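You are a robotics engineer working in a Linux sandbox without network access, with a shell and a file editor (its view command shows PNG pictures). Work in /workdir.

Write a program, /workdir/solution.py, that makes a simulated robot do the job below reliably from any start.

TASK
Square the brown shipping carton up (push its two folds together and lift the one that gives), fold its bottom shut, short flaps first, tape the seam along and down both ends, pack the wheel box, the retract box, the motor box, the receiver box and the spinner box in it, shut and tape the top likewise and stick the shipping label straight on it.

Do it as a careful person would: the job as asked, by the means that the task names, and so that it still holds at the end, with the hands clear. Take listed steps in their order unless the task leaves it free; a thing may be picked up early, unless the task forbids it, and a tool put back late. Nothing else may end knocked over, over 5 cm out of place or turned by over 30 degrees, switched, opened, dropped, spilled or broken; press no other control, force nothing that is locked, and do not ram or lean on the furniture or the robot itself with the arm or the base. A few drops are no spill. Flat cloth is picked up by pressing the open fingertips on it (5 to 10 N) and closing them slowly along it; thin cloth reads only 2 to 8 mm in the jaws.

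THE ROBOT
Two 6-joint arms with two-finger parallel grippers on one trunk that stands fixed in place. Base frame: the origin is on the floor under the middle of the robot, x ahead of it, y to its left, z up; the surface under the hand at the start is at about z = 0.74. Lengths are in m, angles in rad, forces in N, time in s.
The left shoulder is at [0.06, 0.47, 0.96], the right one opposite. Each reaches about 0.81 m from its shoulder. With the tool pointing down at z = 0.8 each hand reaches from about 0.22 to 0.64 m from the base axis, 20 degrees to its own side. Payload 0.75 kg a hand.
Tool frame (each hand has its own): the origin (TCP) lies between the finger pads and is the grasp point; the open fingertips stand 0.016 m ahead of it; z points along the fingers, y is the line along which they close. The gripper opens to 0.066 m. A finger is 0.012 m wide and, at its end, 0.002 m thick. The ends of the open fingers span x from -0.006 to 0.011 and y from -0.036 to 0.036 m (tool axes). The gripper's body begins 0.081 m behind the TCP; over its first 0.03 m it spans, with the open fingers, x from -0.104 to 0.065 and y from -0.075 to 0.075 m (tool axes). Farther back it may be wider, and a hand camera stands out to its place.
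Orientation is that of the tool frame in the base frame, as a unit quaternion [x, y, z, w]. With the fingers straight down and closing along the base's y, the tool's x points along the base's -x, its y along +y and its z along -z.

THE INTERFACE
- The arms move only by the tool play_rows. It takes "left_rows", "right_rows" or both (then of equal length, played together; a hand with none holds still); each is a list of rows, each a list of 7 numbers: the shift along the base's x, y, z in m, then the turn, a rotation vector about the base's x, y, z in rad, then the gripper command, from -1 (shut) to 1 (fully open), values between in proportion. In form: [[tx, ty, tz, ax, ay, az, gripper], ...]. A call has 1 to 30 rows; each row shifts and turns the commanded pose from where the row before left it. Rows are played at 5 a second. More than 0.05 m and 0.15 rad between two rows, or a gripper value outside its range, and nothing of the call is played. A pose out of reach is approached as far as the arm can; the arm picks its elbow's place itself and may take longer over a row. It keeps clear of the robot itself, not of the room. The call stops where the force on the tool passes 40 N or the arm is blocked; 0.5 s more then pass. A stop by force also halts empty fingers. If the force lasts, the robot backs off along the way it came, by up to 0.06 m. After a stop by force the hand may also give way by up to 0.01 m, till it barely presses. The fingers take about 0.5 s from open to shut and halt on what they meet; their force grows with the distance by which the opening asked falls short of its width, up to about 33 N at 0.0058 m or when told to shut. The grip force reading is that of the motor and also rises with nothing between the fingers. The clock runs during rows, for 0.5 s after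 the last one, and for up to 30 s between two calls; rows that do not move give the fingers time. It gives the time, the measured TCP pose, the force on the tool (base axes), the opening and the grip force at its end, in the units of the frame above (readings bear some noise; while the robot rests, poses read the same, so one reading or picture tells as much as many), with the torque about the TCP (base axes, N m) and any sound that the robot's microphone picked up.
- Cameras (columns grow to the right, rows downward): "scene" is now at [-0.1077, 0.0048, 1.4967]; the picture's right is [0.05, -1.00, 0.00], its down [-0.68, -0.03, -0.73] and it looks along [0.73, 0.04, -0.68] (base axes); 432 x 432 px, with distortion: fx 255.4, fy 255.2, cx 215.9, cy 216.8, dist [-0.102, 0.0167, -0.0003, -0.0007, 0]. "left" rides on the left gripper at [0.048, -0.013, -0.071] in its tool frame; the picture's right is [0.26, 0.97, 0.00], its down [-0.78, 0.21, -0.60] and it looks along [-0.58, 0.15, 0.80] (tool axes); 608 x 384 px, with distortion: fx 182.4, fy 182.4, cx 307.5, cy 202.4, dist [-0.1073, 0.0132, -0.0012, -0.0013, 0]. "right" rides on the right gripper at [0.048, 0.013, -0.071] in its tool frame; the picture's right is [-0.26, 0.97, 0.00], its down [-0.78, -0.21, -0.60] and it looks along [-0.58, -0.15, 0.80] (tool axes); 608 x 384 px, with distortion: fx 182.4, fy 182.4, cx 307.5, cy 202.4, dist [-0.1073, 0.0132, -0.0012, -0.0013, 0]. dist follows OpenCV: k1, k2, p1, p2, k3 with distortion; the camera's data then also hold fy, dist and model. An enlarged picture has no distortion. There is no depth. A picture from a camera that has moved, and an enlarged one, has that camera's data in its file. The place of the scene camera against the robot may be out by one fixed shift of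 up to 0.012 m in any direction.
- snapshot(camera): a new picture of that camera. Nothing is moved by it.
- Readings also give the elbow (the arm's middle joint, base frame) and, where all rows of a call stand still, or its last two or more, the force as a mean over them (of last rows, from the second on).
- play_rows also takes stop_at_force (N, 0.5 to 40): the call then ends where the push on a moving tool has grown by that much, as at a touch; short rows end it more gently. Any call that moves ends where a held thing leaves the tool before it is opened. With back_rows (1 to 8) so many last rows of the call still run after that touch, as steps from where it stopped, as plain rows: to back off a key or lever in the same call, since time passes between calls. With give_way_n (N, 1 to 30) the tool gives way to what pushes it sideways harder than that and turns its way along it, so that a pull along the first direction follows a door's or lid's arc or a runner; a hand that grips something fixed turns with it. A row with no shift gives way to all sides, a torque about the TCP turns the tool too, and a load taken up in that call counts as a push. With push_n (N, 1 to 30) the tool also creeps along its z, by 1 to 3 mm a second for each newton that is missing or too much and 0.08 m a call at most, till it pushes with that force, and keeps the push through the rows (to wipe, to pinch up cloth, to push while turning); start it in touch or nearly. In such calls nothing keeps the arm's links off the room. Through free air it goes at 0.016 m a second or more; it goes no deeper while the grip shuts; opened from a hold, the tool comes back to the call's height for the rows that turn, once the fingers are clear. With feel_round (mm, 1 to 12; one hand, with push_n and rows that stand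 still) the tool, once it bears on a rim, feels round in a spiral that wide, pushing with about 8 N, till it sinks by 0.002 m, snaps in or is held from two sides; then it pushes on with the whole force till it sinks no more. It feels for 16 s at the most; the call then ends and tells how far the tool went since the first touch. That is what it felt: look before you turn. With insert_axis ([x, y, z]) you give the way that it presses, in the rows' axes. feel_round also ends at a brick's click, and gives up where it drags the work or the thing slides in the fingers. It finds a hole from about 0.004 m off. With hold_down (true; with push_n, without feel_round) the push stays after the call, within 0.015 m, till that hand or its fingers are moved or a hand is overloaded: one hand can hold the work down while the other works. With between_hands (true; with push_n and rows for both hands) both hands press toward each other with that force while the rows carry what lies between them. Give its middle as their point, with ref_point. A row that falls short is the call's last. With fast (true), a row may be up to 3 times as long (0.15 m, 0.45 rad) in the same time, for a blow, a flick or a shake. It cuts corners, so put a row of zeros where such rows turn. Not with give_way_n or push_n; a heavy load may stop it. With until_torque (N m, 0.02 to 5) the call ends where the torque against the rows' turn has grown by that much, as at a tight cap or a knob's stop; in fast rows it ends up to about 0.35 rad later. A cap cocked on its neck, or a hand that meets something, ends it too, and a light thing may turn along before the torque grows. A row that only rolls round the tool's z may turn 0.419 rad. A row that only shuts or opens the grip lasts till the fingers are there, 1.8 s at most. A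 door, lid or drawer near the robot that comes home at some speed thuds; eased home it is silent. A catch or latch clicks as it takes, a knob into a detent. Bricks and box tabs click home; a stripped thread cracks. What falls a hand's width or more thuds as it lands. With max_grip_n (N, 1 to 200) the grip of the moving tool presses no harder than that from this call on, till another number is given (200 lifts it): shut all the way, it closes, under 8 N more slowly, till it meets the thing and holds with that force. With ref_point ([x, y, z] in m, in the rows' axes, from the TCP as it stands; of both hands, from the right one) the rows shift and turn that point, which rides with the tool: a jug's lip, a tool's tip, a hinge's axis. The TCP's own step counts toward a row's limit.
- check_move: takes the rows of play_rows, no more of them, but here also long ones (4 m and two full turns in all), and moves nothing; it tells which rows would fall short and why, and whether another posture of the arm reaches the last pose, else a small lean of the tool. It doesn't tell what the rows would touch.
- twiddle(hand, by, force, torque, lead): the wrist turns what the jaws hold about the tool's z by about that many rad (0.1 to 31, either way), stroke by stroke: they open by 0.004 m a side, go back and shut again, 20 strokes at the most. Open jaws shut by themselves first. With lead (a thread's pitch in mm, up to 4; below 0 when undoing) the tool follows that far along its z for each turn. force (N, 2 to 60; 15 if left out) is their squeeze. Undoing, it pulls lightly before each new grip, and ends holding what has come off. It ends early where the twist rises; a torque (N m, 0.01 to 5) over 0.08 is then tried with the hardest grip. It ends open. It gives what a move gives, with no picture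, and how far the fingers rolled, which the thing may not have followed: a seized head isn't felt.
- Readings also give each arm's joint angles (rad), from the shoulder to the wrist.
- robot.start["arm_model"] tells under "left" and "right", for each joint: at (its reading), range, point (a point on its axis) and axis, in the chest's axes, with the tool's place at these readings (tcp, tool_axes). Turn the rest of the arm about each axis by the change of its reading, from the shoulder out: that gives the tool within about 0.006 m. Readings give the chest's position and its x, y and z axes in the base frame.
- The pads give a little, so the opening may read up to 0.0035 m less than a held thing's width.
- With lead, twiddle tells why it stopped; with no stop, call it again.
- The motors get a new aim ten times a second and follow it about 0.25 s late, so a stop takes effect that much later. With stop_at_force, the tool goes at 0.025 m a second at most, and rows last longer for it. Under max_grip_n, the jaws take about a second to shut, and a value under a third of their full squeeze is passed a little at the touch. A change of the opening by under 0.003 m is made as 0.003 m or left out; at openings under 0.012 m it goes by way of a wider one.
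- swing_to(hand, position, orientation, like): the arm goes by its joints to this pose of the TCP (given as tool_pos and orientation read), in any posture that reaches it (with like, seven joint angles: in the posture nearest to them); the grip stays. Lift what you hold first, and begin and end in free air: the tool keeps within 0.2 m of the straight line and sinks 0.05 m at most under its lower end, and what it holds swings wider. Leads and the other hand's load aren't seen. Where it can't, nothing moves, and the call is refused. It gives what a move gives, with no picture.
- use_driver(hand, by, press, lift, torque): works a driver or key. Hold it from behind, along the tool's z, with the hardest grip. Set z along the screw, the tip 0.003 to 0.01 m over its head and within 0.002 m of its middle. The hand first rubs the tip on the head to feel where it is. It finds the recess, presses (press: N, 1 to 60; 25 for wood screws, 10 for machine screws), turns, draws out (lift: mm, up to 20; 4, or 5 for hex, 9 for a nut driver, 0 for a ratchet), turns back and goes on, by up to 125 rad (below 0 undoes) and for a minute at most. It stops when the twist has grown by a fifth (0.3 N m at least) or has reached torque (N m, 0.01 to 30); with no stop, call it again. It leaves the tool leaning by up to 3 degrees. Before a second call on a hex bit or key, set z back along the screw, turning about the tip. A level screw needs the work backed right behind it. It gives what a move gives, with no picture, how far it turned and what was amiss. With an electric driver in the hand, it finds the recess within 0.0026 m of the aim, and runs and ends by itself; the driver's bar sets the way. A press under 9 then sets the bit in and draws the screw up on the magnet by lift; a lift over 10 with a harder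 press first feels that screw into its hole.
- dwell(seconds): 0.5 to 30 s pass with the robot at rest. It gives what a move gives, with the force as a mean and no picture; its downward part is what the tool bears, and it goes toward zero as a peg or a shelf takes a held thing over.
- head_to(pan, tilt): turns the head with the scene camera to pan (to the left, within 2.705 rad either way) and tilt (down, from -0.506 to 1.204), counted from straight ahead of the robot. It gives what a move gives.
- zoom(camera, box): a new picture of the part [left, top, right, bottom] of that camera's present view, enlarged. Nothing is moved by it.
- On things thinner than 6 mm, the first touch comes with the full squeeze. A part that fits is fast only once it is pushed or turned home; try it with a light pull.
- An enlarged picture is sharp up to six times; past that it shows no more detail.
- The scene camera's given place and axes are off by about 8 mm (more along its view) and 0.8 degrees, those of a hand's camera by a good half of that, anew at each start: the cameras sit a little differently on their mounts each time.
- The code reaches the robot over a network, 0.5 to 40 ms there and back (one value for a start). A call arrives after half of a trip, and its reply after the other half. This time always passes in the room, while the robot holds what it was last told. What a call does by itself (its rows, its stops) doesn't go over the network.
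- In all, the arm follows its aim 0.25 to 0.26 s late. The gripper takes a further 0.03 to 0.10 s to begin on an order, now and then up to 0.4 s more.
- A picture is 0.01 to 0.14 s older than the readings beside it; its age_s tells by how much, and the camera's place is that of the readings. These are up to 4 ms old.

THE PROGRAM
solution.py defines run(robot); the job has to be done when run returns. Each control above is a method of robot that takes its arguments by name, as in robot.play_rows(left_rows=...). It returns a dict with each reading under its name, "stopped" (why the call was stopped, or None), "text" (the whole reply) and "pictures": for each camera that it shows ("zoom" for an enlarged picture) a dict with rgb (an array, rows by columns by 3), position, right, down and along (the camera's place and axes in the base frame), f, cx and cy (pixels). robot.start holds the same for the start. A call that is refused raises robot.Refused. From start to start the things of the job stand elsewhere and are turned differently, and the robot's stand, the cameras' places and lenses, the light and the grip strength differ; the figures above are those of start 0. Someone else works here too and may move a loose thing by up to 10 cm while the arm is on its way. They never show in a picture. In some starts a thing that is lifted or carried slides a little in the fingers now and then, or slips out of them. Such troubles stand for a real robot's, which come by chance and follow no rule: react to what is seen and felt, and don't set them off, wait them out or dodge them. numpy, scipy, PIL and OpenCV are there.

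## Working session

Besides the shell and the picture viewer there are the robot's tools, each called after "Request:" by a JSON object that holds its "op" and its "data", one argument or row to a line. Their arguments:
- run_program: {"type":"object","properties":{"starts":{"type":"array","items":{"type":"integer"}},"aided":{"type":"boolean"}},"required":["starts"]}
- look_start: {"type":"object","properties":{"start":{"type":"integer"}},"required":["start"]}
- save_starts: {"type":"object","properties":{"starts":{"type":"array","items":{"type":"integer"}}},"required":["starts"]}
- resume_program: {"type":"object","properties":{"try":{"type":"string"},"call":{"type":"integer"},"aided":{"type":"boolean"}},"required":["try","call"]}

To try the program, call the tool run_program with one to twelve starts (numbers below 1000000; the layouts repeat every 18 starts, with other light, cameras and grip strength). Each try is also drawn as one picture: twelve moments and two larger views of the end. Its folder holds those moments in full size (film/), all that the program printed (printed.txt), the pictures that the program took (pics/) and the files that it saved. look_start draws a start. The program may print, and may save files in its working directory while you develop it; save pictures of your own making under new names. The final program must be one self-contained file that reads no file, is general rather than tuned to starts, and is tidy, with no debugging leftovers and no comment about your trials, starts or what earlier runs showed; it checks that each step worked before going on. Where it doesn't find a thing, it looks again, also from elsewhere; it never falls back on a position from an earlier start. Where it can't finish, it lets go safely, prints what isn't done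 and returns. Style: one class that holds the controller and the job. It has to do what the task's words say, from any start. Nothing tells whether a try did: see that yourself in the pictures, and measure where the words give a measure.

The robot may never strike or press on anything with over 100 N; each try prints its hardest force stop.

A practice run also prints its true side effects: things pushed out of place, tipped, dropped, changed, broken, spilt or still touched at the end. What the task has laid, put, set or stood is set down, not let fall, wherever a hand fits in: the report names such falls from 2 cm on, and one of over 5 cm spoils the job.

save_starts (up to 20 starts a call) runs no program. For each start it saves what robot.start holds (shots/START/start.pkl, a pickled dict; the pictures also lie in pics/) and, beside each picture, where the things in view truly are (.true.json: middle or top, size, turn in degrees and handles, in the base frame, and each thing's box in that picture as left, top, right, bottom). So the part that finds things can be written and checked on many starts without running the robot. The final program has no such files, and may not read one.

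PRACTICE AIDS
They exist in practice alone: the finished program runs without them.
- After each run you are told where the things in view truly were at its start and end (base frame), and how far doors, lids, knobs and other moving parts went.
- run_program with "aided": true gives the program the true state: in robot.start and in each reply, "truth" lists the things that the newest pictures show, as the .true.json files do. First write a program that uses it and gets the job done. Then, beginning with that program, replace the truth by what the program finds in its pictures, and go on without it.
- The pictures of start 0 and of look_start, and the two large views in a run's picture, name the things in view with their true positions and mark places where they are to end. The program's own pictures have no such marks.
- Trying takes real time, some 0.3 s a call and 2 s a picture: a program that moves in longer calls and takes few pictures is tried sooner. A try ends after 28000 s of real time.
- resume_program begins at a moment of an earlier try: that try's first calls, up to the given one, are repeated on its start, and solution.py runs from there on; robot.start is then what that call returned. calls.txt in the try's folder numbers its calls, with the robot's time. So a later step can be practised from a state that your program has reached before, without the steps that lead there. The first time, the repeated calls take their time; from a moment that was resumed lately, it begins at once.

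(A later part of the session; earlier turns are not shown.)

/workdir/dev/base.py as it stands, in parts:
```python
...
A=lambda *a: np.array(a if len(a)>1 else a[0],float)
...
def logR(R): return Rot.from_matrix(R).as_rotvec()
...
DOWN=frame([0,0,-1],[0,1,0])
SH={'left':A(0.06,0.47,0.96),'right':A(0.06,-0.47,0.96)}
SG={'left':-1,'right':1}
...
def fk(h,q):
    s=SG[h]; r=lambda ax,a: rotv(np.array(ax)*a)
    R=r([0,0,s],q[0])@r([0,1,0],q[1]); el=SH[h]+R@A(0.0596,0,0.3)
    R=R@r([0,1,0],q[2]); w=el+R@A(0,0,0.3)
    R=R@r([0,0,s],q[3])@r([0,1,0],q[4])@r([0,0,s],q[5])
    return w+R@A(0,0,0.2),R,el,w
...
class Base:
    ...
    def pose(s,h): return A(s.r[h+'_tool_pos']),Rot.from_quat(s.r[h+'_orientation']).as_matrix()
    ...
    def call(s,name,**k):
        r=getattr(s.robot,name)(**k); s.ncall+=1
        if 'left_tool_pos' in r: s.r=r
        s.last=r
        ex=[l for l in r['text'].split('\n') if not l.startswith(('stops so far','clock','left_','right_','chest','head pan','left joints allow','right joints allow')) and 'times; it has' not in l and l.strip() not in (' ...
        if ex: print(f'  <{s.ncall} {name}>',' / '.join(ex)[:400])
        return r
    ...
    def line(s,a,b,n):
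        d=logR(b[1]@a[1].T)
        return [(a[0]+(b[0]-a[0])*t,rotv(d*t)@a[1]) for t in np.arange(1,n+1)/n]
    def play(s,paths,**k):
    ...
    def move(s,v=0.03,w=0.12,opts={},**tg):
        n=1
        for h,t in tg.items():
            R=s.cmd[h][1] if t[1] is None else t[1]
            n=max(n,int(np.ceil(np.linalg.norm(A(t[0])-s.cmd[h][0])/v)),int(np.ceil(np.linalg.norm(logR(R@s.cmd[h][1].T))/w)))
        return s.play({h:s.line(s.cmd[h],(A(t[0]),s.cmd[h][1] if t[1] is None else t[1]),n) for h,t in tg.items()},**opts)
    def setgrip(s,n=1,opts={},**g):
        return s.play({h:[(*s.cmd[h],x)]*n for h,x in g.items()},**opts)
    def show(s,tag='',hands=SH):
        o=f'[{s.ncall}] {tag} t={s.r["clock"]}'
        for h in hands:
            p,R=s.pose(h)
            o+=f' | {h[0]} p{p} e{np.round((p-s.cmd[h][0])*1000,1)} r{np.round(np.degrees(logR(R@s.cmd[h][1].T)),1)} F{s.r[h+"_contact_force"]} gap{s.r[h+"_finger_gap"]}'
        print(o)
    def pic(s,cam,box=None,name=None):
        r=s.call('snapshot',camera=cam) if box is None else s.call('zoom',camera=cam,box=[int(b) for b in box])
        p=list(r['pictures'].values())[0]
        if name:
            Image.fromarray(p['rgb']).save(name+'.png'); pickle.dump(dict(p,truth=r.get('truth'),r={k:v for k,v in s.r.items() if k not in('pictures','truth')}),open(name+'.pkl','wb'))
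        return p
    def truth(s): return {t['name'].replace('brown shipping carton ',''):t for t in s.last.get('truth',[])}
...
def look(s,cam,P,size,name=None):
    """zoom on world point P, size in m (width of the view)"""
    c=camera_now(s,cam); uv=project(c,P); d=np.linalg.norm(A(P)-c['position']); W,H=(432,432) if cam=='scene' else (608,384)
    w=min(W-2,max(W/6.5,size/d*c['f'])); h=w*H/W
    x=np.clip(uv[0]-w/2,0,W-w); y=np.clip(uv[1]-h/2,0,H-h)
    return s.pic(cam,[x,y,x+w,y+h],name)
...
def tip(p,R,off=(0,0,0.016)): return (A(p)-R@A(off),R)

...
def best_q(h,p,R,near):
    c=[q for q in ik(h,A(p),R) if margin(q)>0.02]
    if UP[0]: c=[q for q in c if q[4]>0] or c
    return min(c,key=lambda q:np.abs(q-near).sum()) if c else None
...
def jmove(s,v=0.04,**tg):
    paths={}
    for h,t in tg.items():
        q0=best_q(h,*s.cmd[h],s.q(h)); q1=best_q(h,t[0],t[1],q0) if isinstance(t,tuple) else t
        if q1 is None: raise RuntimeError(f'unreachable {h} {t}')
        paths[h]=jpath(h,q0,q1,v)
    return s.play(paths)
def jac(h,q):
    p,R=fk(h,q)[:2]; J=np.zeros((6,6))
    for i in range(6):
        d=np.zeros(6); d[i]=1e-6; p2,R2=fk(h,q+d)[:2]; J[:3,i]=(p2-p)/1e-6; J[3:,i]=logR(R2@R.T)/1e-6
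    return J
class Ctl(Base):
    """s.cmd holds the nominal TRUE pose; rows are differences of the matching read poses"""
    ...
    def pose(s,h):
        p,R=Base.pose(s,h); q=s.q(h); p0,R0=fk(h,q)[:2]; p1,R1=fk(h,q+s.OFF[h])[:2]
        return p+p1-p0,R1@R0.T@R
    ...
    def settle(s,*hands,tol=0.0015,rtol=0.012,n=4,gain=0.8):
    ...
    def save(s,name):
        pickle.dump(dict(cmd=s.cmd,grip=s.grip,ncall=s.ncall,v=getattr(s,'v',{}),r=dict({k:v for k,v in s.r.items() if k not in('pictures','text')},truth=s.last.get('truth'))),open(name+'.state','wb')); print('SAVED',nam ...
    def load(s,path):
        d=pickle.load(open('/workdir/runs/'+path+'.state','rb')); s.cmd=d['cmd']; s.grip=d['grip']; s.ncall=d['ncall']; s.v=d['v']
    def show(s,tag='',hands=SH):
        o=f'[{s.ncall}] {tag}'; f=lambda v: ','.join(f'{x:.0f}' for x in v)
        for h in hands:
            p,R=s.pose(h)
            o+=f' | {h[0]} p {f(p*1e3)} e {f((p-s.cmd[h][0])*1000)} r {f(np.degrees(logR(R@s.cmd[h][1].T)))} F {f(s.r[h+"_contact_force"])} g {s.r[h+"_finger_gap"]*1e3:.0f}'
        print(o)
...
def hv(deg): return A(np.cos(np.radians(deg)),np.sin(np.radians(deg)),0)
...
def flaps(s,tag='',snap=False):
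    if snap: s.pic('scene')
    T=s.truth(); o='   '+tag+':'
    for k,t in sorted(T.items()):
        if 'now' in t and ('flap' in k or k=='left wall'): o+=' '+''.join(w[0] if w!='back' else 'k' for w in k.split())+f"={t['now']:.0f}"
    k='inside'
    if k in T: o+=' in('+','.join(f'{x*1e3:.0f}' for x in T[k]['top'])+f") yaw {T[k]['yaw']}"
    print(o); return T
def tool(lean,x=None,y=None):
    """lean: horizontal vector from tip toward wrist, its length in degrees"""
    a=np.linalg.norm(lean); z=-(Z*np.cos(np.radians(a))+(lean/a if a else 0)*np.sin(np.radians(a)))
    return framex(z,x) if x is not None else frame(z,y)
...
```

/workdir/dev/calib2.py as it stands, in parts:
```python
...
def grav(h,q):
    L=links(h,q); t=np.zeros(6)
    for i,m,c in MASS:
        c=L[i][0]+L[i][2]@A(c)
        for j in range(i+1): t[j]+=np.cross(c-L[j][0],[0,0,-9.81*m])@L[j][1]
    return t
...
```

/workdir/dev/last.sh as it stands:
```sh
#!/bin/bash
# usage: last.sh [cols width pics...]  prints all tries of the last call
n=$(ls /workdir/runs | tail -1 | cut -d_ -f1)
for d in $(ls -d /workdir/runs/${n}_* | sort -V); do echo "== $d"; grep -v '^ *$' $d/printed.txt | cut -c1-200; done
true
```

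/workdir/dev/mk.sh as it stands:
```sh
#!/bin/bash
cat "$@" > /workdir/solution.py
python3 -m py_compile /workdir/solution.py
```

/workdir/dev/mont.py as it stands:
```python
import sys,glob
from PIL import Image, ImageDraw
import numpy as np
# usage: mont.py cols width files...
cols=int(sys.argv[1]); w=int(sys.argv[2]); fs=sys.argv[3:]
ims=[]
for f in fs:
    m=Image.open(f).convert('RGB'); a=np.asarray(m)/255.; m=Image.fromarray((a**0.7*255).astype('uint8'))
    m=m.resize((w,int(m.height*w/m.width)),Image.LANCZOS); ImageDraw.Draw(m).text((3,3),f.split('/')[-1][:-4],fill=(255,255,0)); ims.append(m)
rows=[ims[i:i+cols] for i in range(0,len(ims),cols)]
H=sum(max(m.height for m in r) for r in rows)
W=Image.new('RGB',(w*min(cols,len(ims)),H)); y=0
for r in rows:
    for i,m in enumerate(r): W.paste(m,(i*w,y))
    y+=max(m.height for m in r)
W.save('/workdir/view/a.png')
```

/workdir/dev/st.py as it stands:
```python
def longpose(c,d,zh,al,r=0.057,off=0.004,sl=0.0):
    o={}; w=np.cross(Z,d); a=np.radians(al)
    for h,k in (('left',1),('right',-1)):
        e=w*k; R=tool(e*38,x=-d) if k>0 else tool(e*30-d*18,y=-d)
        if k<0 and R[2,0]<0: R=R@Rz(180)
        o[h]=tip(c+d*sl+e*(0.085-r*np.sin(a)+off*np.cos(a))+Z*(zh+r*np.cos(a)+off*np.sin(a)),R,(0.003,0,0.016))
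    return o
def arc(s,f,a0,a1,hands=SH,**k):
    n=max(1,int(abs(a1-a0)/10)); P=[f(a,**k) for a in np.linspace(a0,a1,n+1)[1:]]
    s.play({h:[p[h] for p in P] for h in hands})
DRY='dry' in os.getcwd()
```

```bash
cd /workdir; dev/last.sh
```

```text
== /workdir/runs/022_start5
   0: kbf=-3 fbf=-0 lbf=70 ltf=-1 lw=88 rbf=68 in(379,38,921) yaw -90.0
[89] 130 | l p 375,118,917 e -4,-2,18 r -1,-2,-1 F 1,-2,5 g 0 | r p 374,-47,914 e -5,1,15 r 1,-1,0 F 2,3,4 g 0
   : kbf=-3 fbf=-0 lbf=121 lw=88 rbf=122 rtf=1 in(376,38,921) yaw -90.0
   dw: fbf=-0 lbf=124 ltf=-1 lw=88 rbf=125 rtf=1 in(376,38,921) yaw -90.0
   rel: kbf=-3 fbf=-0 lbf=71 lw=88 rbf=72 rtf=1 in(378,38,921) yaw -90.0
   rel10: kbf=-3 fbf=-0 lbf=71 lw=88 rbf=72 rtf=1 in(378,38,921) yaw -90.0
   : kbf=-3 fbf=-0 lbf=120 ltf=-1 lw=88 rbf=120 in(376,38,921) yaw -90.0
   rel: kbf=-3 fbf=-0 lbf=71 lw=88 rbf=72 rtf=1 in(376,38,921) yaw -90.0
   : kbf=-3 fbf=-0 lbf=121 ltf=-1 lw=88 rbf=120 in(374,38,921) yaw -90.0
   rel: kbf=-3 fbf=-0 lbf=71 lw=88 rbf=72 rtf=1 in(376,38,921) yaw -90.0
   : kbf=-3 fbf=-0 lbf=123 ltf=-1 lw=88 rbf=120 in(373,38,921) yaw -90.0
   rel: kbf=-3 fbf=-0 lbf=71 ltf=-1 lw=88 rbf=72 in(375,38,921) yaw -90.0
[100] 140 | l p 372,131,920 e -7,-4,15 r -2,-1,-1 F -5,1,2 g 0 | r p 375,-61,921 e -4,2,16 r 2,-1,0 F -5,-4,3 g 0
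   : kbf=-3 lbf=131 ltf=-1 lw=88 rbf=128 rtf=1 in(372,38,921) yaw -90.0
[101] 150 | l p 371,133,917 e -8,-5,15 r -2,-1,-2 F -4,1,4 g 0 | r p 371,-62,918 e -8,4,16 r 2,-1,1 F -4,-3,3 g 0
   : fbf=-0 lbf=140 ltf=-1 lw=88 rbf=138 rtf=1 in(372,38,921) yaw -90.0
[102] 160 | l p 370,136,912 e -9,-7,13 r -2,-1,-2 F -4,1,2 g 0 | r p 371,-65,913 e -8,5,14 r 2,-1,2 F -5,-3,2 g 0
   : fbf=-0 lbf=153 ltf=-1 lw=88 rbf=151 rtf=1 in(372,38,921) yaw -90.0
[103] 170 | l p 369,141,909 e -10,-7,12 r -2,-1,-3 F -5,0,1 g 0 | r p 370,-71,909 e -9,5,13 r 2,-1,2 F -5,-3,0 g 0
   : fbf=-0 lbf=166 ltf=-1 lw=88 rbf=167 rtf=1 in(372,38,921) yaw -90.0
   rel: kbf=-3 fbf=-0 lbf=96 lw=88 rbf=97 rtf=1 in(373,38,921) yaw -90.0
```

```bash
cd /workdir; ls runs/*/*.png | grep -v film | tr '\n' ' '; ls view; cat dev/e12.py | head -60; cat dev/e13.py | head -40
```

```text
runs/002_start0/gunL_zoom.png runs/002_start0/gun_zoom.png runs/002_start0/sheetA_zoom.png runs/002_start0/sheetB_zoom.png runs/002_start0/sheetC_zoom.png runs/002_start0/sheetR_zoom.png runs/002_start0/sheet_zoom.png runs/003_start0/g0.png runs/003_start0/g1.png runs/003_start0/g2.png runs/003_start0/gunz.png runs/003_start0/gunz2.png runs/003_start0/s1.png runs/003_start0/s1z.png runs/003_start0/s2z.png runs/004_start5/l0.png runs/004_start5/l1.png runs/004_start5/n0.png runs/004_start5/n0w.png runs/004_start5/n1.png runs/004_start5/n1w.png runs/004_start5/n2.png runs/004_start5/n3.png runs/004_start5/n4.png runs/005_start5/a0.png runs/005_start5/a0l.png runs/005_start5/a1.png runs/005_start5/a2.png runs/005_start5/b10.png runs/005_start5/b20.png runs/005_start5/b35.png runs/005_start5/b50.png runs/005_start5/b65.png runs/005_start5/b80.png runs/005_start5/h0.png runs/005_start5/h1.png runs/006_start5/a0.png runs/006_start5/a0l.png runs/006_start5/a1.png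 runs/006_start5/a2.png runs/007_start23/left0.png runs/007_start23/left1.png runs/007_start23/left10.png runs/007_start23/left11.png runs/007_start23/left12.png runs/007_start23/left13.png runs/007_start23/left14.png runs/007_start23/left15.png runs/007_start23/left2.png runs/007_start23/left3.png runs/007_start23/left4.png runs/007_start23/left5.png runs/007_start23/left6.png runs/007_start23/left7.png runs/007_start23/left8.png runs/007_start23/left9.png runs/007_start23/right0.png runs/007_start23/right1.png runs/007_start23/right10.png runs/007_start23/right11.png runs/007_start23/right12.png runs/007_start23/right13.png runs/007_start23/right14.png runs/007_start23/right15.png runs/007_start23/right2.png runs/007_start23/right3.png runs/007_start23/right4.png runs/007_start23/right5.png runs/007_start23/right6.png runs/007_start23/right7.png runs/007_start23/right8.png runs/007_start23/right9.png runs/007_start5/left0.png runs/007_start5/left1.png runs/007_start5/left10.png runs/007_start5/left11.png runs/007_start5/left12.png runs/007_start5/left13.png runs/007_start5/left14.png runs/007_start5/left15.png runs/007_start5/left2.png runs/007_start5/left3.png runs/007_start5/left4.png runs/007_start5/left5.png runs/007_start5/left6.png runs/007_start5/left7.png runs/007_start5/left8.png runs/007_start5/left9.png runs/007_start5/right0.png runs/007_start5/right1.png runs/007_start5/right10.png runs/007_start5/right11.png runs/007_start5/right12.png runs/007_start5/right13.png runs/007_start5/right14.png runs/007_start5/right15.png runs/007_start5/right2.png runs/007_start5/right3.png runs/007_start5/right4.png runs/007_start5/right5.png runs/007_start5/right6.png runs/007_start5/right7.png runs/007_start5/right8.png runs/007_start5/right9.png runs/008_start5/a1.png runs/008_start5/a2.png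 runs/008_start5/a3.png runs/009_start5/a1.png runs/009_start5/l0.png runs/009_start5/l1.png runs/009_start5/r0.png runs/009_start5/r1.png runs/010_start5/a1.png runs/011_start5/a1.png runs/011_start5/l1.png runs/011_start5/r1.png runs/012_start23/a1.png runs/012_start23/a2.png runs/012_start41/a1.png runs/012_start41/a2.png runs/012_start5/a1.png runs/012_start5/a2.png runs/013_start23/a1.png runs/013_start23/a2.png runs/013_start5/a1.png runs/013_start5/a2.png runs/014_start5/a1.png runs/014_start5/a2.png runs/017_start5/a1.png runs/017_start5/a2.png runs/018_start5/a1.png runs/018_start5/a2.png runs/019_start5/a100.png runs/019_start5/a40.png runs/020_start5/a0.png runs/020_start5/a20.png runs/020_start5/a40.png runs/021_start5/a20.png runs/021_start5/a60.png runs/022_start5/a1.png a.png
starts0.png
starts1.png
def main(robot):
    s=Ctl(robot); s.grip['left']=s.grip['right']=-1; s.ncall=62; a=0.06
    def hands(c,ae,ph,z,lean=0):
        e,u=hv(ae),hv(ae+ph); n=hv(ae+ph+90); d=0.12*e+(0.085-a)*u-0.002*n
        return dict(left=tip(c-d+Z*z,tool(-u*lean,x=-u)),right=tip(c+d+Z*z,tool(u*lean*0,x=-u)))
    if 'dry' in os.getcwd(): jmove(s,**hands(A(0.39,0.03,0),-90,90,0.98))
    s.cmd=hands(A(0.39,0.03,0),-90,90,0.98)
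    c=A(0.39,0.05,0); psi=35; d=hv(psi); w=np.cross(Z,d)
    for t in (0.33,0.66,1): s.move(**hands(A(0.39,0.03,0)*(1-t)+c*t,-90+(psi-90)*t,90,0.985))
    s.move(**hands(c,psi-180,90,0.975)); s.setgrip(3,left=0.3,right=0.3); s.show('turned'); T=flaps(s,'',True)
    s.move(**hands(c,psi-180,90,1.025,20)); s.grip['left']=s.grip['right']=-1
    if 'inside' in T and 'dry' not in os.getcwd(): c=A(T['inside']['top'])*A(1,1,0); d=hv(T['inside']['yaw']+180); w=np.cross(Z,d)
    s.v=dict(c=c,d=d)
    sp=lambda al,**k: shortpose(c,d,0.9227,al,**k); lp=lambda al,**k: longpose(c,d,0.9267,al,**k)
    jmove(s,**sp(0,r=0.105,off=0.025)); s.move(**sp(0,off=0.02)); s.settle(*SH,tol=0.003); s.show('pre'); s.save('pre_short')
    arc(s,sp,0,135); flaps(s,'135',True); arc(s,sp,135,40,off=0.015); s.move(**sp(0,r=0.105,off=0.02)); flaps(s,'rel')
    jmove(s,**lp(0,r=0.105,off=0.03)); s.move(**lp(0,off=0.02)); s.settle(*SH,tol=0.003); s.save('pre_long'); flaps(s,'',True)
    for a0,a1 in ((0,20),(20,40),(40,60),(60,80),(80,100)):
        arc(s,lp,a0,a1); s.show(a1); flaps(s)
        if a1 in (40,100): look(s,'scene',c+Z*0.9,0.5,f'a{a1}'); s.pic('scene')
    s.save('long')
def main(robot):
    s=Ctl(robot); s.load('019_start5/pre_short'); c,d=s.v['c'],s.v['d']; print(c,d)
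    pan(s,'pre'); flaps(s); look(s,'scene',c+Z*0.9,0.5,'a0'); s.pic('scene')
    sp=lambda al,**k: shortpose(c,d,0.9227,al,**k)
    for a0 in range(0,60,10):
        arc(s,sp,a0,a0+10); s.show(a0+10); flaps(s)
        if a0 in (10,30): look(s,'scene',c+Z*0.9,0.5,f'a{a0+10}'); s.pic('scene')
```

```bash
cd /workdir; python3 dev/mont.py 2 640 runs/003_start0/gunz.png runs/003_start0/gunz2.png runs/002_start0/sheetR_zoom.png runs/022_start5/a1.png && echo ok
```

```text
ok
```

View /workdir/view/a.png

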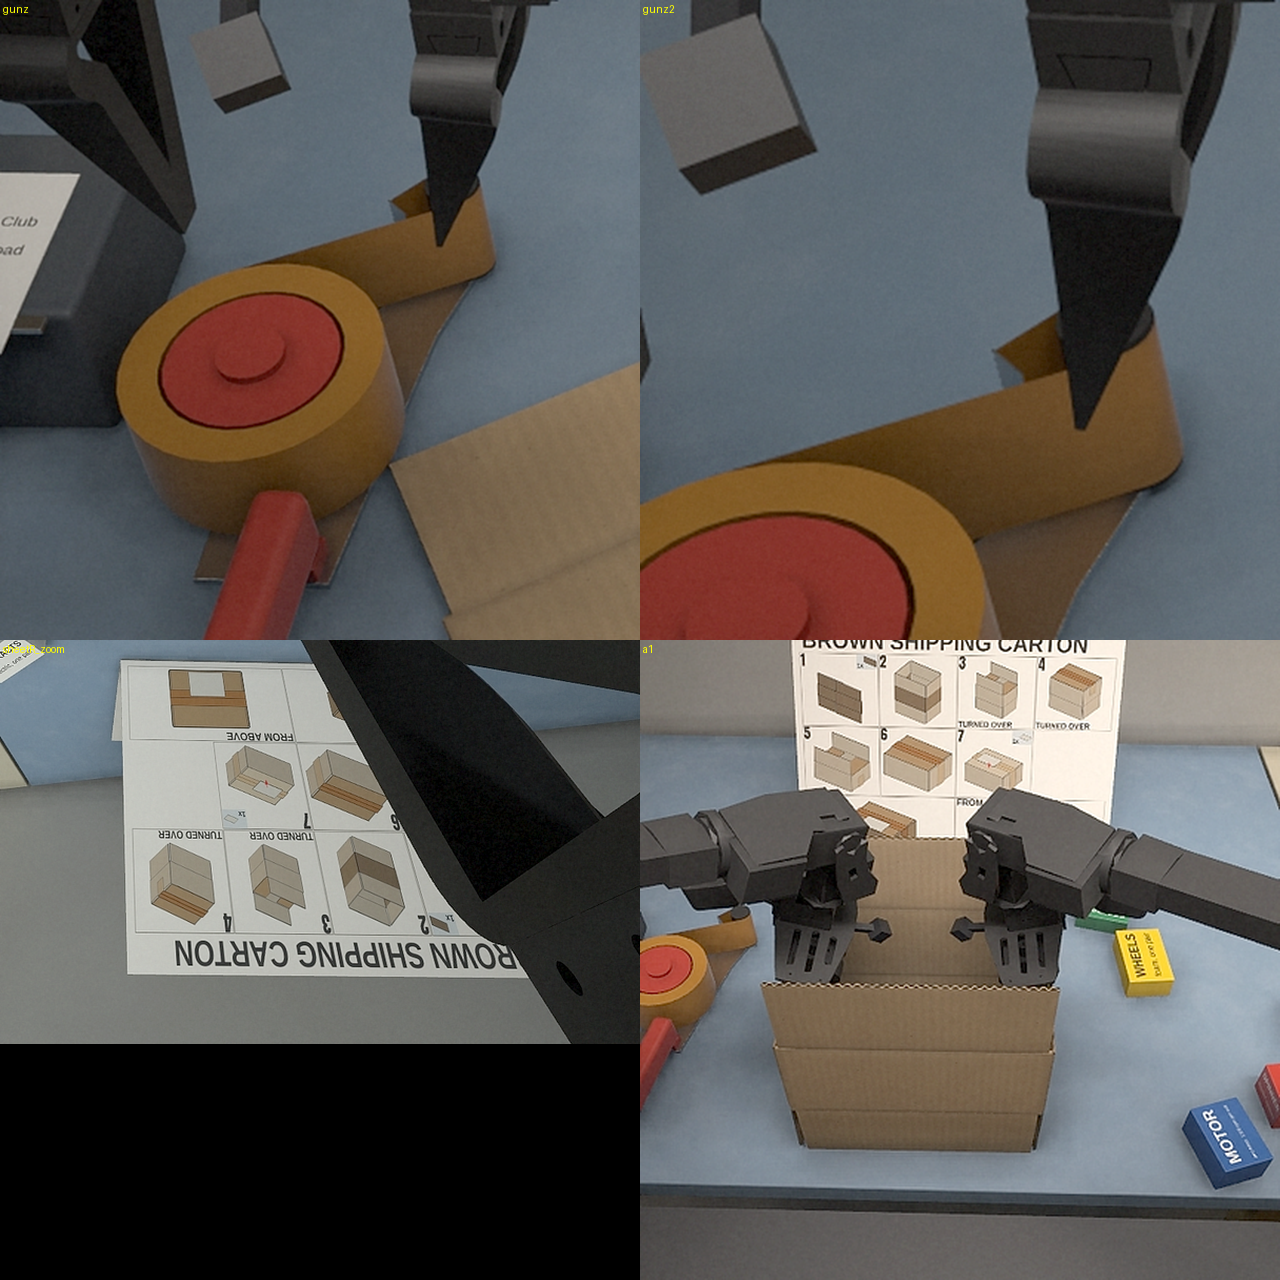

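```bash
cd /workdir; tail -3 runs/022_start5/calls.txt | cut -c1-150; cat >> dev/st.py <<'E'
def follow(s,paths,v=0.04,w=0.13,**k):
    n=max(len(p) for p in paths.values()); cur=dict(s.cmd); out={h:[] for h in paths}
    for i in range(n):
        T={h:p[min(i,len(p)-1)] for h,p in paths.items()}
        m=max(1,*[int(np.ceil(max(np.linalg.norm(T[h][0]-cur[h][0])/v,np.linalg.norm(logR(T[h][1]@cur[h][1].T))/w))) for h in T])
        for h in T: out[h]+=[(*e,*T[h][2:]) for e in s.line(cur[h],T[h],m)]; cur[h]=T[h]
    return s.play(out,**k)
def arc(s,f,a0,a1,hands=SH,**k):
    n=max(1,int(abs(a1-a0)/10)); P=[f(a,**k) for a in np.linspace(a0,a1,n+1)[1:]]
    return follow(s,{h:[p[h] for p in P] for h in hands})
def thing(s,name,tag=''):
    t=s.truth().get(name); print('   ',tag,name,{k:v for k,v in t.items() if k in('centre','top','yaw','tilt')} if t else None); return t
E
cat > dev/e16.py <<'E'
def main(robot):
    s=Ctl(robot); s.ncall=108; s.grip={'left':-1,'right':-1}
    c0=A(0.373,0.038,0); c=A(0.39,0.05,0); psi=35
    if DRY: s.cmd={h:s.pose(h) for h in SH}
    s.move(**{h:(s.cmd[h][0]+Z*0.07+A(0,-SG[h]*0.05,0),None) for h in SH})
    def hold(c,psi,z):
        d=hv(psi); w=np.cross(Z,d); return tip(c+w*0.087+Z*z,tool(d*10,x=-d))
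    s.grip['left']=0.2
    jmove(s,right=(A(0.33,-0.25,1.08),DOWN),left=hold(c0,90,1.04)); s.settle('left',tol=0.003); s.move(left=hold(c0,90,0.982)); s.setgrip(3,left=-1)
    s.move(left=hold(c0,90,1.025))
    for t in (0.33,0.66,1): s.move(left=hold(c0*(1-t)+c*t,90+(psi-90)*t,1.025))
    s.move(v=0.012,left=hold(c,psi,0.982)); s.setgrip(3,left=0.2); s.move(left=hold(c,psi,1.06)); T=flaps(s,'turned',True)
    d=hv(psi)
    if not DRY: c=A(T['inside']['top'])*A(1,1,0); d=hv(T['inside']['yaw']+180)
    s.v=dict(c=c,d=d); s.grip['left']=-1; s.grip['right']=-1; w=np.cross(Z,d)
    lp=lambda al,**k: longpose(c,d,0.9267,al,**k)
    jmove(s,**lp(0,r=0.115,off=0.035)); s.move(**lp(0,off=0.025)); s.settle(*SH,tol=0.003); s.save('pre_long'); flaps(s,'',True)
    for a0,a1 in ((0,30),(30,60),(60,90),(90,110)):
        arc(s,lp,a0,a1); s.show(a1); flaps(s)
        if a1 in (110,): look(s,'scene',c+Z*0.9,0.5,f'a{a1}'); s.pic('scene')
    arc(s,lp,110,30,off=0.015); s.move(**lp(20,r=0.12,off=0.04)); flaps(s,'rel',True); look(s,'scene',c+Z*0.9,0.5,'rel')
    s.save('long')
E
dev/mk.sh dev/base.py dev/st.py dev/e16.py; python3 dev/dry.py 018_start5/short
```

```text
106 152.7 s snapshot
107 154.6 s play_rows
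108 156.9 s play_rows
dry ok
```

Request:
{"op": "resume_program", "data": {
  "try": "022_start5",
  "call": 108,
  "aided": true
}}

```text
start 5: the program ran to its end; ended at 184 s after 28 calls; force stops 0; side effects: none; picture: runs/023_start5/film.png
truly, at the start (base frame, m): wheel box middle [0.549, -0.226, 0.755], turned 5.0 degrees; brown shipping carton inside top [0.39, 0.105, 0.828], turned -90.0 degrees; retract box middle [0.455, -0.412, 0.756], turned -5.0 degrees; motor box middle [0.296, -0.28, 0.76], turned 18.0 degrees; receiver box middle [0.636, -0.187, 0.752], turned 76.0 degrees; spinner box middle [0.356, -0.363, 0.761], turned -173.0 degrees; shipping label middle [0.52, 0.465, 0.815], turned -90.0 degrees; brown shipping carton left wall middle [0.435, 0.14, 0.749], turned to 2.0 degrees (shut 90.0, open 0.0); brown shipping carton left bottom flap middle [0.345, 0.14, 0.749], turned to 0.0 degrees (shut 90.0, open 0.0); brown shipping carton front bottom flap middle [0.341, 0.105, 0.742], turned to 0.0 degrees (shut 90.0, open 0.0); brown shipping carton left top flap middle [0.525, 0.14, 0.749], turned to 0.0 degrees (shut 90.0, open 0.0); red tape gun middle [0.454, 0.33, 0.769], turned 0.0 degrees; brown shipping carton back bottom flap middle [0.341, -0.065, 0.752], turned to 0.0 degrees (shut 90.0, open 0.0); brown shipping carton back wall middle [0.435, -0.065, 0.752], turned to 178.0 degrees (shut 90.0, open 0.0); brown shipping carton back top flap middle [0.529, -0.065, 0.752], turned to 0.0 degrees (shut 90.0, open 0.0); label feeder middle [0.546, 0.465, 0.777], turned -90.0 degrees
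truly, at the end (base frame, m): brown shipping carton middle [0.376, 0.06, 0.876], turned -143.0 degrees; wheel box middle [0.549, -0.226, 0.755], turned 5.0 degrees; brown shipping carton inside top [0.428, -0.009, 0.921], turned -143.0 degrees; retract box middle [0.455, -0.412, 0.756], turned -5.0 degrees; motor box middle [0.296, -0.28, 0.76], turned 18.0 degrees; receiver box middle [0.636, -0.187, 0.752], turned 76.0 degrees; spinner box middle [0.356, -0.363, 0.761], turned -173.0 degrees; shipping label middle [0.52, 0.465, 0.815], turned -90.0 degrees; brown shipping carton front bottom flap middle [0.376, 0.059, 0.97], turned to 1.3 degrees (shut 90.0, open 0.0); brown shipping carton back bottom flap middle [0.461, -0.064, 0.964], turned to 31.9 degrees (shut 90.0, open 0.0); brown shipping carton left bottom flap middle [0.487, 0.037, 0.923], turned to 89.8 degrees (shut 90.0, open 0.0); brown shipping carton right bottom flap middle [0.363, -0.06, 0.923], turned to 90.1 degrees (shut 90.0, open 0.0); brown shipping carton back wall middle [0.475, -0.082, 0.876], turned to 92.3 degrees (shut 90.0, open 0.0); brown shipping carton left wall middle [0.523, 0.062, 0.876], turned to 87.7 degrees (shut 90.0, open 0.0); brown shipping carton right wall middle [0.328, -0.085, 0.876], turned to 87.7 degrees (shut 90.0, open 0.0); brown shipping carton front top flap middle [0.375, 0.06, 0.783], turned to -0.6 degrees (shut 90.0, open 0.0)
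truly, parts that move: brown shipping carton left wall turns from 90 (shut) to 0 (open) degrees: 2 at the start, 2 to 88 on the way, 87.7 at the end; brown shipping carton left bottom flap turns from 90 (shut) to 0 (open) degrees: 0 at the start, 0 to 166.4 on the way, 89.8 at the end; brown shipping carton front bottom flap turns from 90 (shut) to 0 (open) degrees: 0 at the start, -3.3 to 13.5 on the way, 1.3 at the end; brown shipping carton left top flap turns from 90 (shut) to 0 (open) degrees: 0 at the start, -1.3 to 0 on the way, -1.2 at the end; brown shipping carton back bottom flap turns from 90 (shut) to 0 (open) degrees: 0 at the start, -2.8 to 71.1 on the way, 31.9 at the end; brown shipping carton back wall turns from 90 (shut) to 0 (open) degrees: 178 at the start, 92 to 178 on the way, 92.3 at the end; brown shipping carton back top flap turns from 90 (shut) to 0 (open) degrees: 0 at the start, 0 to 0.9 on the way, 0.9 at the end; brown shipping carton right bottom flap turns from 90 (shut) to 0 (open) degrees: 68.1 at the start, 68.1 to 167.2 on the way, 90.1 at the end
```

```bash
cd /workdir; dev/last.sh; python3 dev/mont.py 2 500 runs/023_start5/a110.png runs/023_start5/rel.png
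```

```text
== /workdir/runs/023_start5
   turned: kbf=-3 fbf=0 ftf=1 lbf=95 lw=88 rbf=95 in(391,51,921) yaw -145.0
SAVED pre_long 124
   : kbf=-3 ktf=1 fbf=0 lbf=95 lw=88 rbf=95 in(391,51,921) yaw -145.0
[126] 30 | l p 351,114,985 e -2,4,-5 r 1,1,-0 F -8,10,1 g 0 | r p 448,-31,995 e 21,-22,5 r -0,-0,-3 F -1,-9,0 g 0
   : kbf=13 fbf=14 ftf=-1 lbf=95 lw=88 rbf=94 in(397,41,921) yaw -145.0
[127] 60 | l p 364,97,964 e -2,5,-7 r 1,1,-0 F -8,11,2 g 0 | r p 441,-14,982 e 27,-23,12 r 0,-1,-3 F 6,-4,4 g 0
   : kbf=53 fbf=8 ftf=-2 lbf=95 lw=88 rbf=94 in(415,17,921) yaw -145.0
[128] 90 | l p 372,85,941 e 0,1,-2 r 0,0,-0 F -2,2,4 g 0 | r p 405,18,957 e -4,2,15 r 1,-1,0 F -1,1,3 g 0
   : kbf=60 fbf=1 ftf=-2 lbf=93 lw=88 rbf=93 in(424,2,921) yaw -145.0
[129] 110 | l p 370,84,923 e -0,-2,-0 r -0,0,-0 F 1,-0,3 g 0 | r p 404,19,941 e -6,4,18 r 1,-1,0 F 0,2,7 g 0
   : kbf=71 fbf=1 ftf=-1 lbf=90 lw=88 rbf=90 in(428,-4,921) yaw -145.0
   rel: kbf=32 fbf=1 ftf=-1 lbf=90 lw=88 rbf=90 in(428,-9,921) yaw -143.0
SAVED long 136
```

```bash
cd /workdir; cat dev/sysid2.py; python3 dev/sysid2.py 2>&1 | tail -30; cat dev/calib2.py | head -50
```

```text
from base import *
import sys
log=pickle.load(open(sys.argv[1],'rb'))
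h=sys.argv[2]; prev=None
for cmd,r in log[:int(sys.argv[3])]:
    q=np.delete(A(r[h+'_joint angles']),2); p=A(r[h+'_tool_pos']); R=Rot.from_quat(r[h+'_orientation']).as_matrix()
    qc=best_q(h,*cmd[h],q); qm=best_q(h,p,R,q)
    d=qc-prev if prev is not None else qc*0; prev=qc
    f=lambda v,n=5: ''.join(f'{x:{n}.0f}' for x in v)
    print(f(d*1000,6),'| eq',f((qm-qc)*1000,4),'| ep',f((p-cmd[h][0])*1000,4),'er',f(logR(R@cmd[h][1].T)*1000,4),'| tau',f(jac(h,q).T@np.r_[r[h+'_contact_force'],r[h+'_wrist_torque']]*10,4))
Traceback (most recent call last):
  File "/workdir/dev/sysid2.py", line 3, in <module>
    log=pickle.load(open(sys.argv[1],'rb'))
                         ~~~~~~~~^^^
IndexError: list index out of range
from calib import *
def links(h,q):
    s=SG[h]; R=np.eye(3); ax=[[0,0,s],[0,1,0],[0,1,0],[0,0,s],[0,1,0],[0,0,s]]; off=[(0,0,0),(0,0,0),(0.0596,0,0.3),(0,0,0.2),(0,0,0.1),(0,0,0.07)]
    p=SH[h].copy(); out=[]
    for a,o,x in zip(ax,off,q):
        p=p+R@A(o); z=R@A(a); R=R@rotv(A(a)*x); out.append((p,z,R))
    return out
MASS=[(1,0.79,(0.02,0,0.227)),(2,0.32,(0,0,0.105)),(3,0.41,(0,0,0.05)),(4,0.115,(-0.01,0,0.047)),(5,0.85,(-0.018,0,0.035))]
def grav(h,q):
    L=links(h,q); t=np.zeros(6)
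    for i,m,c in MASS:
        c=L[i][0]+L[i][2]@A(c)
        for j in range(i+1): t[j]+=np.cross(c-L[j][0],[0,0,-9.81*m])@L[j][1]
    return t
def edgepts(c,cc,W):
    im=cv2.GaussianBlur(c['rgb'].astype('f4'),(0,0),0.7); S=im.sum(2)+10; ch=(im[...,0]-im[...,2])/S
    P=[];Tn=[]
    for p0,p1,zl,zh in SEG:
        p0,p1=A(p0),A(p1); t=unit(p1-p0); out=A(t[1],-t[0])
        z=zl if (c['position'][:2]-p0)@out>0 else zh
        for u in np.linspace(0.03,0.97,int(np.linalg.norm(p1-p0)/0.01)): P.append([*(p0+(p1-p0)*u),z]); Tn.append([*t,0])
    P,Tn=A(P),A(Tn); O=np.cross(Tn,[0,0,1])
    uv=project(cc,P); t=project(cc,P+Tn*1e-3)-uv; t/=np.linalg.norm(t,axis=1)[:,None]; n=t[:,::-1]*A(1,-1)
    n*=np.sign(((project(cc,P+O*1e-3)-uv)*n).sum(1))[:,None]
    k=np.arange(-W-3,W+3.01,0.5); G=uv[:,None]+n[:,None]*k[None,:,None]
    pr=map_coordinates(ch,[G[...,1],G[...,0]],order=1,cval=0); br=map_coordinates(S,[G[...,1],G[...,0]],order=1,cval=0)
    sc=(pr[:,4:-8]-pr[:,8:-4])*(pr[:,:-12]>0.08)*(pr[:,12:]<-0.03)*(br[:,:-12]>130)*(br[:,12:]>130)
    j=sc.argmax(1); ok=(sc.max(1)>0.1)&((P-cc['position'])@cc['along']>0.05)
    return P[ok],(uv+n*k[6:-6][j][:,None])[ok],n[ok]
C=pickle.load(open('calib.pkl','rb'))
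def data(run,h):
    D=[]; log=pickle.load(open(run+'/log.pkl','rb'))
    for i in range(16):
        q,p,R,cmd,d,sd,n,e=C[run,h,i]
        if e>0.9: continue
        c=pickle.load(open(f'{run}/{h}{i}.pkl','rb'))
        k=[j for j,l in enumerate(log) if l[1]['clock']<=c['r']['clock']+0.01][-1]
        if i%4==0: k-=1
        qp=np.delete(A(log[k-1][1][h+'_joint angles']),2) if k else q
        D.append(dict(c=c,q=q,p=p,R=R,J=jac(h,q),g=grav(h,q),E=edgepts(c,moved(c,d,p),3),dir=np.sign(q-qp),rc=np.r_[p-cmd[0],logR(R@cmd[1].T)]))
    return D
if __name__=='__main__':
  for run in ('../runs/007_start5','../runs/007_start23'):
    for h in SH:
        D=data(run,h)
        for name,feats in (('off',[]),('off+g',['g']),('off+sg',['sg']),('off+dir',['dir']),('off+g+sg',['g','sg']),('off+g+dir',['g','dir'])):
            def pred(x,v):
                dq=x[:6].copy()
                for i,f in enumerate(feats): dq+=x[12+6*i:18+6*i]*(np.tanh(v['g']/0.05) if f=='sg' else v[f])
                d=v['J']@dq; return d+np.r_[v['R']@x[6:9],v['R']@x[9:12]]
```

```bash
cd /workdir/dev; cat > sysid3.py <<'E'
from base import *
import glob
from calib2 import grav
for f in sorted(glob.glob('../runs/*/log.pkl')):
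  log=pickle.load(open(f,'rb'))
  for h in SH:
    E=[];T=[];D=[];G=[];prev=None;last=np.zeros(6)
    for cmd,r in log:
        q=np.delete(A(r[h+'_joint angles']),2); p=A(r[h+'_tool_pos']); R=Rot.from_quat(r[h+'_orientation']).as_matrix()
        qc=best_q(h,*cmd[h],q); qm=best_q(h,p,R,q)
        if qc is None or qm is None: continue
        d=qc-prev if prev is not None else qc*0; prev=qc
        if np.abs(d).max()<1e-4: continue
        last=np.where(np.abs(d)>0.04,np.sign(d),np.nan)
        E.append(qm-qc); T.append(jac(h,q).T@np.r_[r[h+'_contact_force'],r[h+'_wrist_torque']]); D.append(last); G.append(grav(h,q))
    if len(E)<10: continue
    E,T,D,G=map(np.array,(E,T,D,G)); print(f,h,len(E))
    for j in range(6):
        X=np.c_[E[:,j],G[:,j]+1e-9,np.ones(len(E))]; k=np.linalg.lstsq(X,T[:,j],rcond=None)[0]; res=(T[:,j]-X@k).std()
        ok=~np.isnan(D[:,j]); X=np.c_[D[ok,j],G[ok,j],np.ones(ok.sum())]; m=np.linalg.lstsq(X,E[ok,j],rcond=None)[0]
        print(f'  j{j} tau~ kp {k[0]:.0f} g {k[1]:.2f} c {k[2]:.2f} res {res:.2f} | e~ dir {m[0]*1e3:.1f} g {m[1]*1e3:.1f} c {m[2]*1e3:.1f} res {(E[ok,j]-X@m).std()*1e3:.1f} sd {E[:,j].std()*1e3:.1f} n {ok.sum()}')
E
python3 sysid3.py 2>&1 | tail -60
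```

```text
../runs/007_start23/log.pkl left 47
  j0 tau~ kp -2 g 0.00 c 0.08 res 0.59 | e~ dir -0.1 g 0.0 c -5.6 res 4.2 sd 5.2 n 19
  j1 tau~ kp -0 g 0.04 c 0.10 res 0.69 | e~ dir -11.9 g 3.1 c -11.5 res 8.5 sd 13.6 n 23
  j2 tau~ kp 62 g -2.68 c 11.66 res 1.58 | e~ dir -8.8 g 5.8 c -31.4 res 12.5 sd 13.8 n 25
  j3 tau~ kp 3 g 0.36 c -0.00 res 0.15 | e~ dir -2.9 g -8.2 c 6.7 res 11.7 sd 12.8 n 31
  j4 tau~ kp -14 g -2.48 c 0.72 res 1.22 | e~ dir -4.9 g -12.1 c 20.6 res 18.5 sd 17.2 n 26
  j5 tau~ kp 0 g 0.04 c -0.00 res 0.04 | e~ dir -2.8 g 126.2 c -3.6 res 11.7 sd 12.2 n 30
../runs/007_start23/log.pkl right 47
  j0 tau~ kp 19 g -0.00 c -0.06 res 0.52 | e~ dir -2.0 g 0.0 c -4.9 res 5.6 sd 5.3 n 20
  j1 tau~ kp 8 g -0.06 c 0.46 res 0.61 | e~ dir -14.9 g 6.7 c -35.4 res 11.1 sd 20.6 n 25
  j2 tau~ kp 34 g -0.95 c 3.86 res 1.89 | e~ dir -7.3 g 0.2 c -15.3 res 21.0 sd 19.2 n 28
  j3 tau~ kp 0 g -0.04 c 0.03 res 0.14 | e~ dir -9.5 g 2.5 c 6.8 res 14.1 sd 15.8 n 26
  j4 tau~ kp -14 g 1.15 c -0.47 res 1.48 | e~ dir -2.6 g -35.0 c 26.8 res 15.0 sd 17.4 n 27
  j5 tau~ kp -1 g -0.03 c -0.01 res 0.03 | e~ dir -6.0 g 206.7 c -3.6 res 14.3 sd 16.0 n 29
../runs/007_start5/log.pkl left 47
  j0 tau~ kp 11 g 0.00 c 0.09 res 0.56 | e~ dir -0.5 g 0.0 c -3.5 res 5.2 sd 5.7 n 19
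  j1 tau~ kp 4 g 0.01 c 0.23 res 0.64 | e~ dir -12.9 g 5.3 c -25.7 res 8.4 sd 14.7 n 23
  j2 tau~ kp 54 g -2.69 c 11.79 res 1.65 | e~ dir -8.2 g 2.8 c -25.1 res 12.9 sd 13.6 n 25
  j3 tau~ kp 4 g 0.34 c -0.00 res 0.17 | e~ dir -3.7 g -15.7 c 4.3 res 11.7 sd 13.4 n 31
  j4 tau~ kp -17 g -2.29 c 0.65 res 1.22 | e~ dir -6.6 g -18.4 c 23.8 res 16.1 sd 15.6 n 26
  j5 tau~ kp 0 g 0.34 c -0.00 res 0.04 | e~ dir -2.9 g 184.2 c -1.8 res 12.4 sd 13.0 n 30
../runs/007_start5/log.pkl right 47
  j0 tau~ kp 9 g -0.00 c -0.14 res 0.54 | e~ dir -2.5 g 0.0 c -2.6 res 6.1 sd 5.7 n 20
  j1 tau~ kp -2 g 0.00 c 0.18 res 0.68 | e~ dir -14.7 g 6.5 c -30.9 res 7.8 sd 18.8 n 25
  j2 tau~ kp 57 g -0.50 c 2.42 res 1.83 | e~ dir -7.2 g -4.2 c 2.4 res 17.3 sd 16.4 n 28
  j3 tau~ kp 2 g -0.15 c -0.02 res 0.14 | e~ dir -9.5 g 4.4 c 5.7 res 13.7 sd 15.2 n 26
  j4 tau~ kp -35 g -0.13 c 0.20 res 1.46 | e~ dir -3.5 g -45.4 c 27.3 res 11.4 sd 15.3 n 27
  j5 tau~ kp -2 g 0.30 c -0.01 res 0.04 | e~ dir -7.0 g 212.9 c -1.7 res 13.7 sd 15.3 n 29
```

```bash
cd /workdir; cat > dev/e17.py <<'E'
def main(robot):
    s=Base(robot); aim={h:s.pose(h) for h in SH}; q0={h:best_q(h,*aim[h],s.q(h)) for h in SH}; log=[]
    print([np.round((fk(h,s.q(h))[0]-s.pose(h)[0])*1e3,1) for h in SH])
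    def go(qa,tag):
        rows={}
        for h in SH:
            p,R=fk(h,qa[h])[:2]; rows[h+'_rows']=s.rows(h,[(p,R)]); s.cmd[h]=(p,R)
        s.call('play_rows',**rows)
        log.append((tag,{h:(qa[h],s.q(h),jac(h,s.q(h)).T@np.r_[s.r[h+'_contact_force'],s.r[h+'_wrist_torque']],s.pose(h)[0]) for h in SH}))
    for j in range(6):
        for k in (1,2,3,4,3,2,1,0,-1,-2,-3,-4,-3,-2,-1,0):
            d=np.zeros(6); d[j]=k*0.012; go({h:q0[h]+d for h in SH},(j,k))
    pickle.dump(log,open('id.pkl','wb'))
E
dev/mk.sh dev/base.py dev/st.py dev/e17.py
```

```text
(no output)
```

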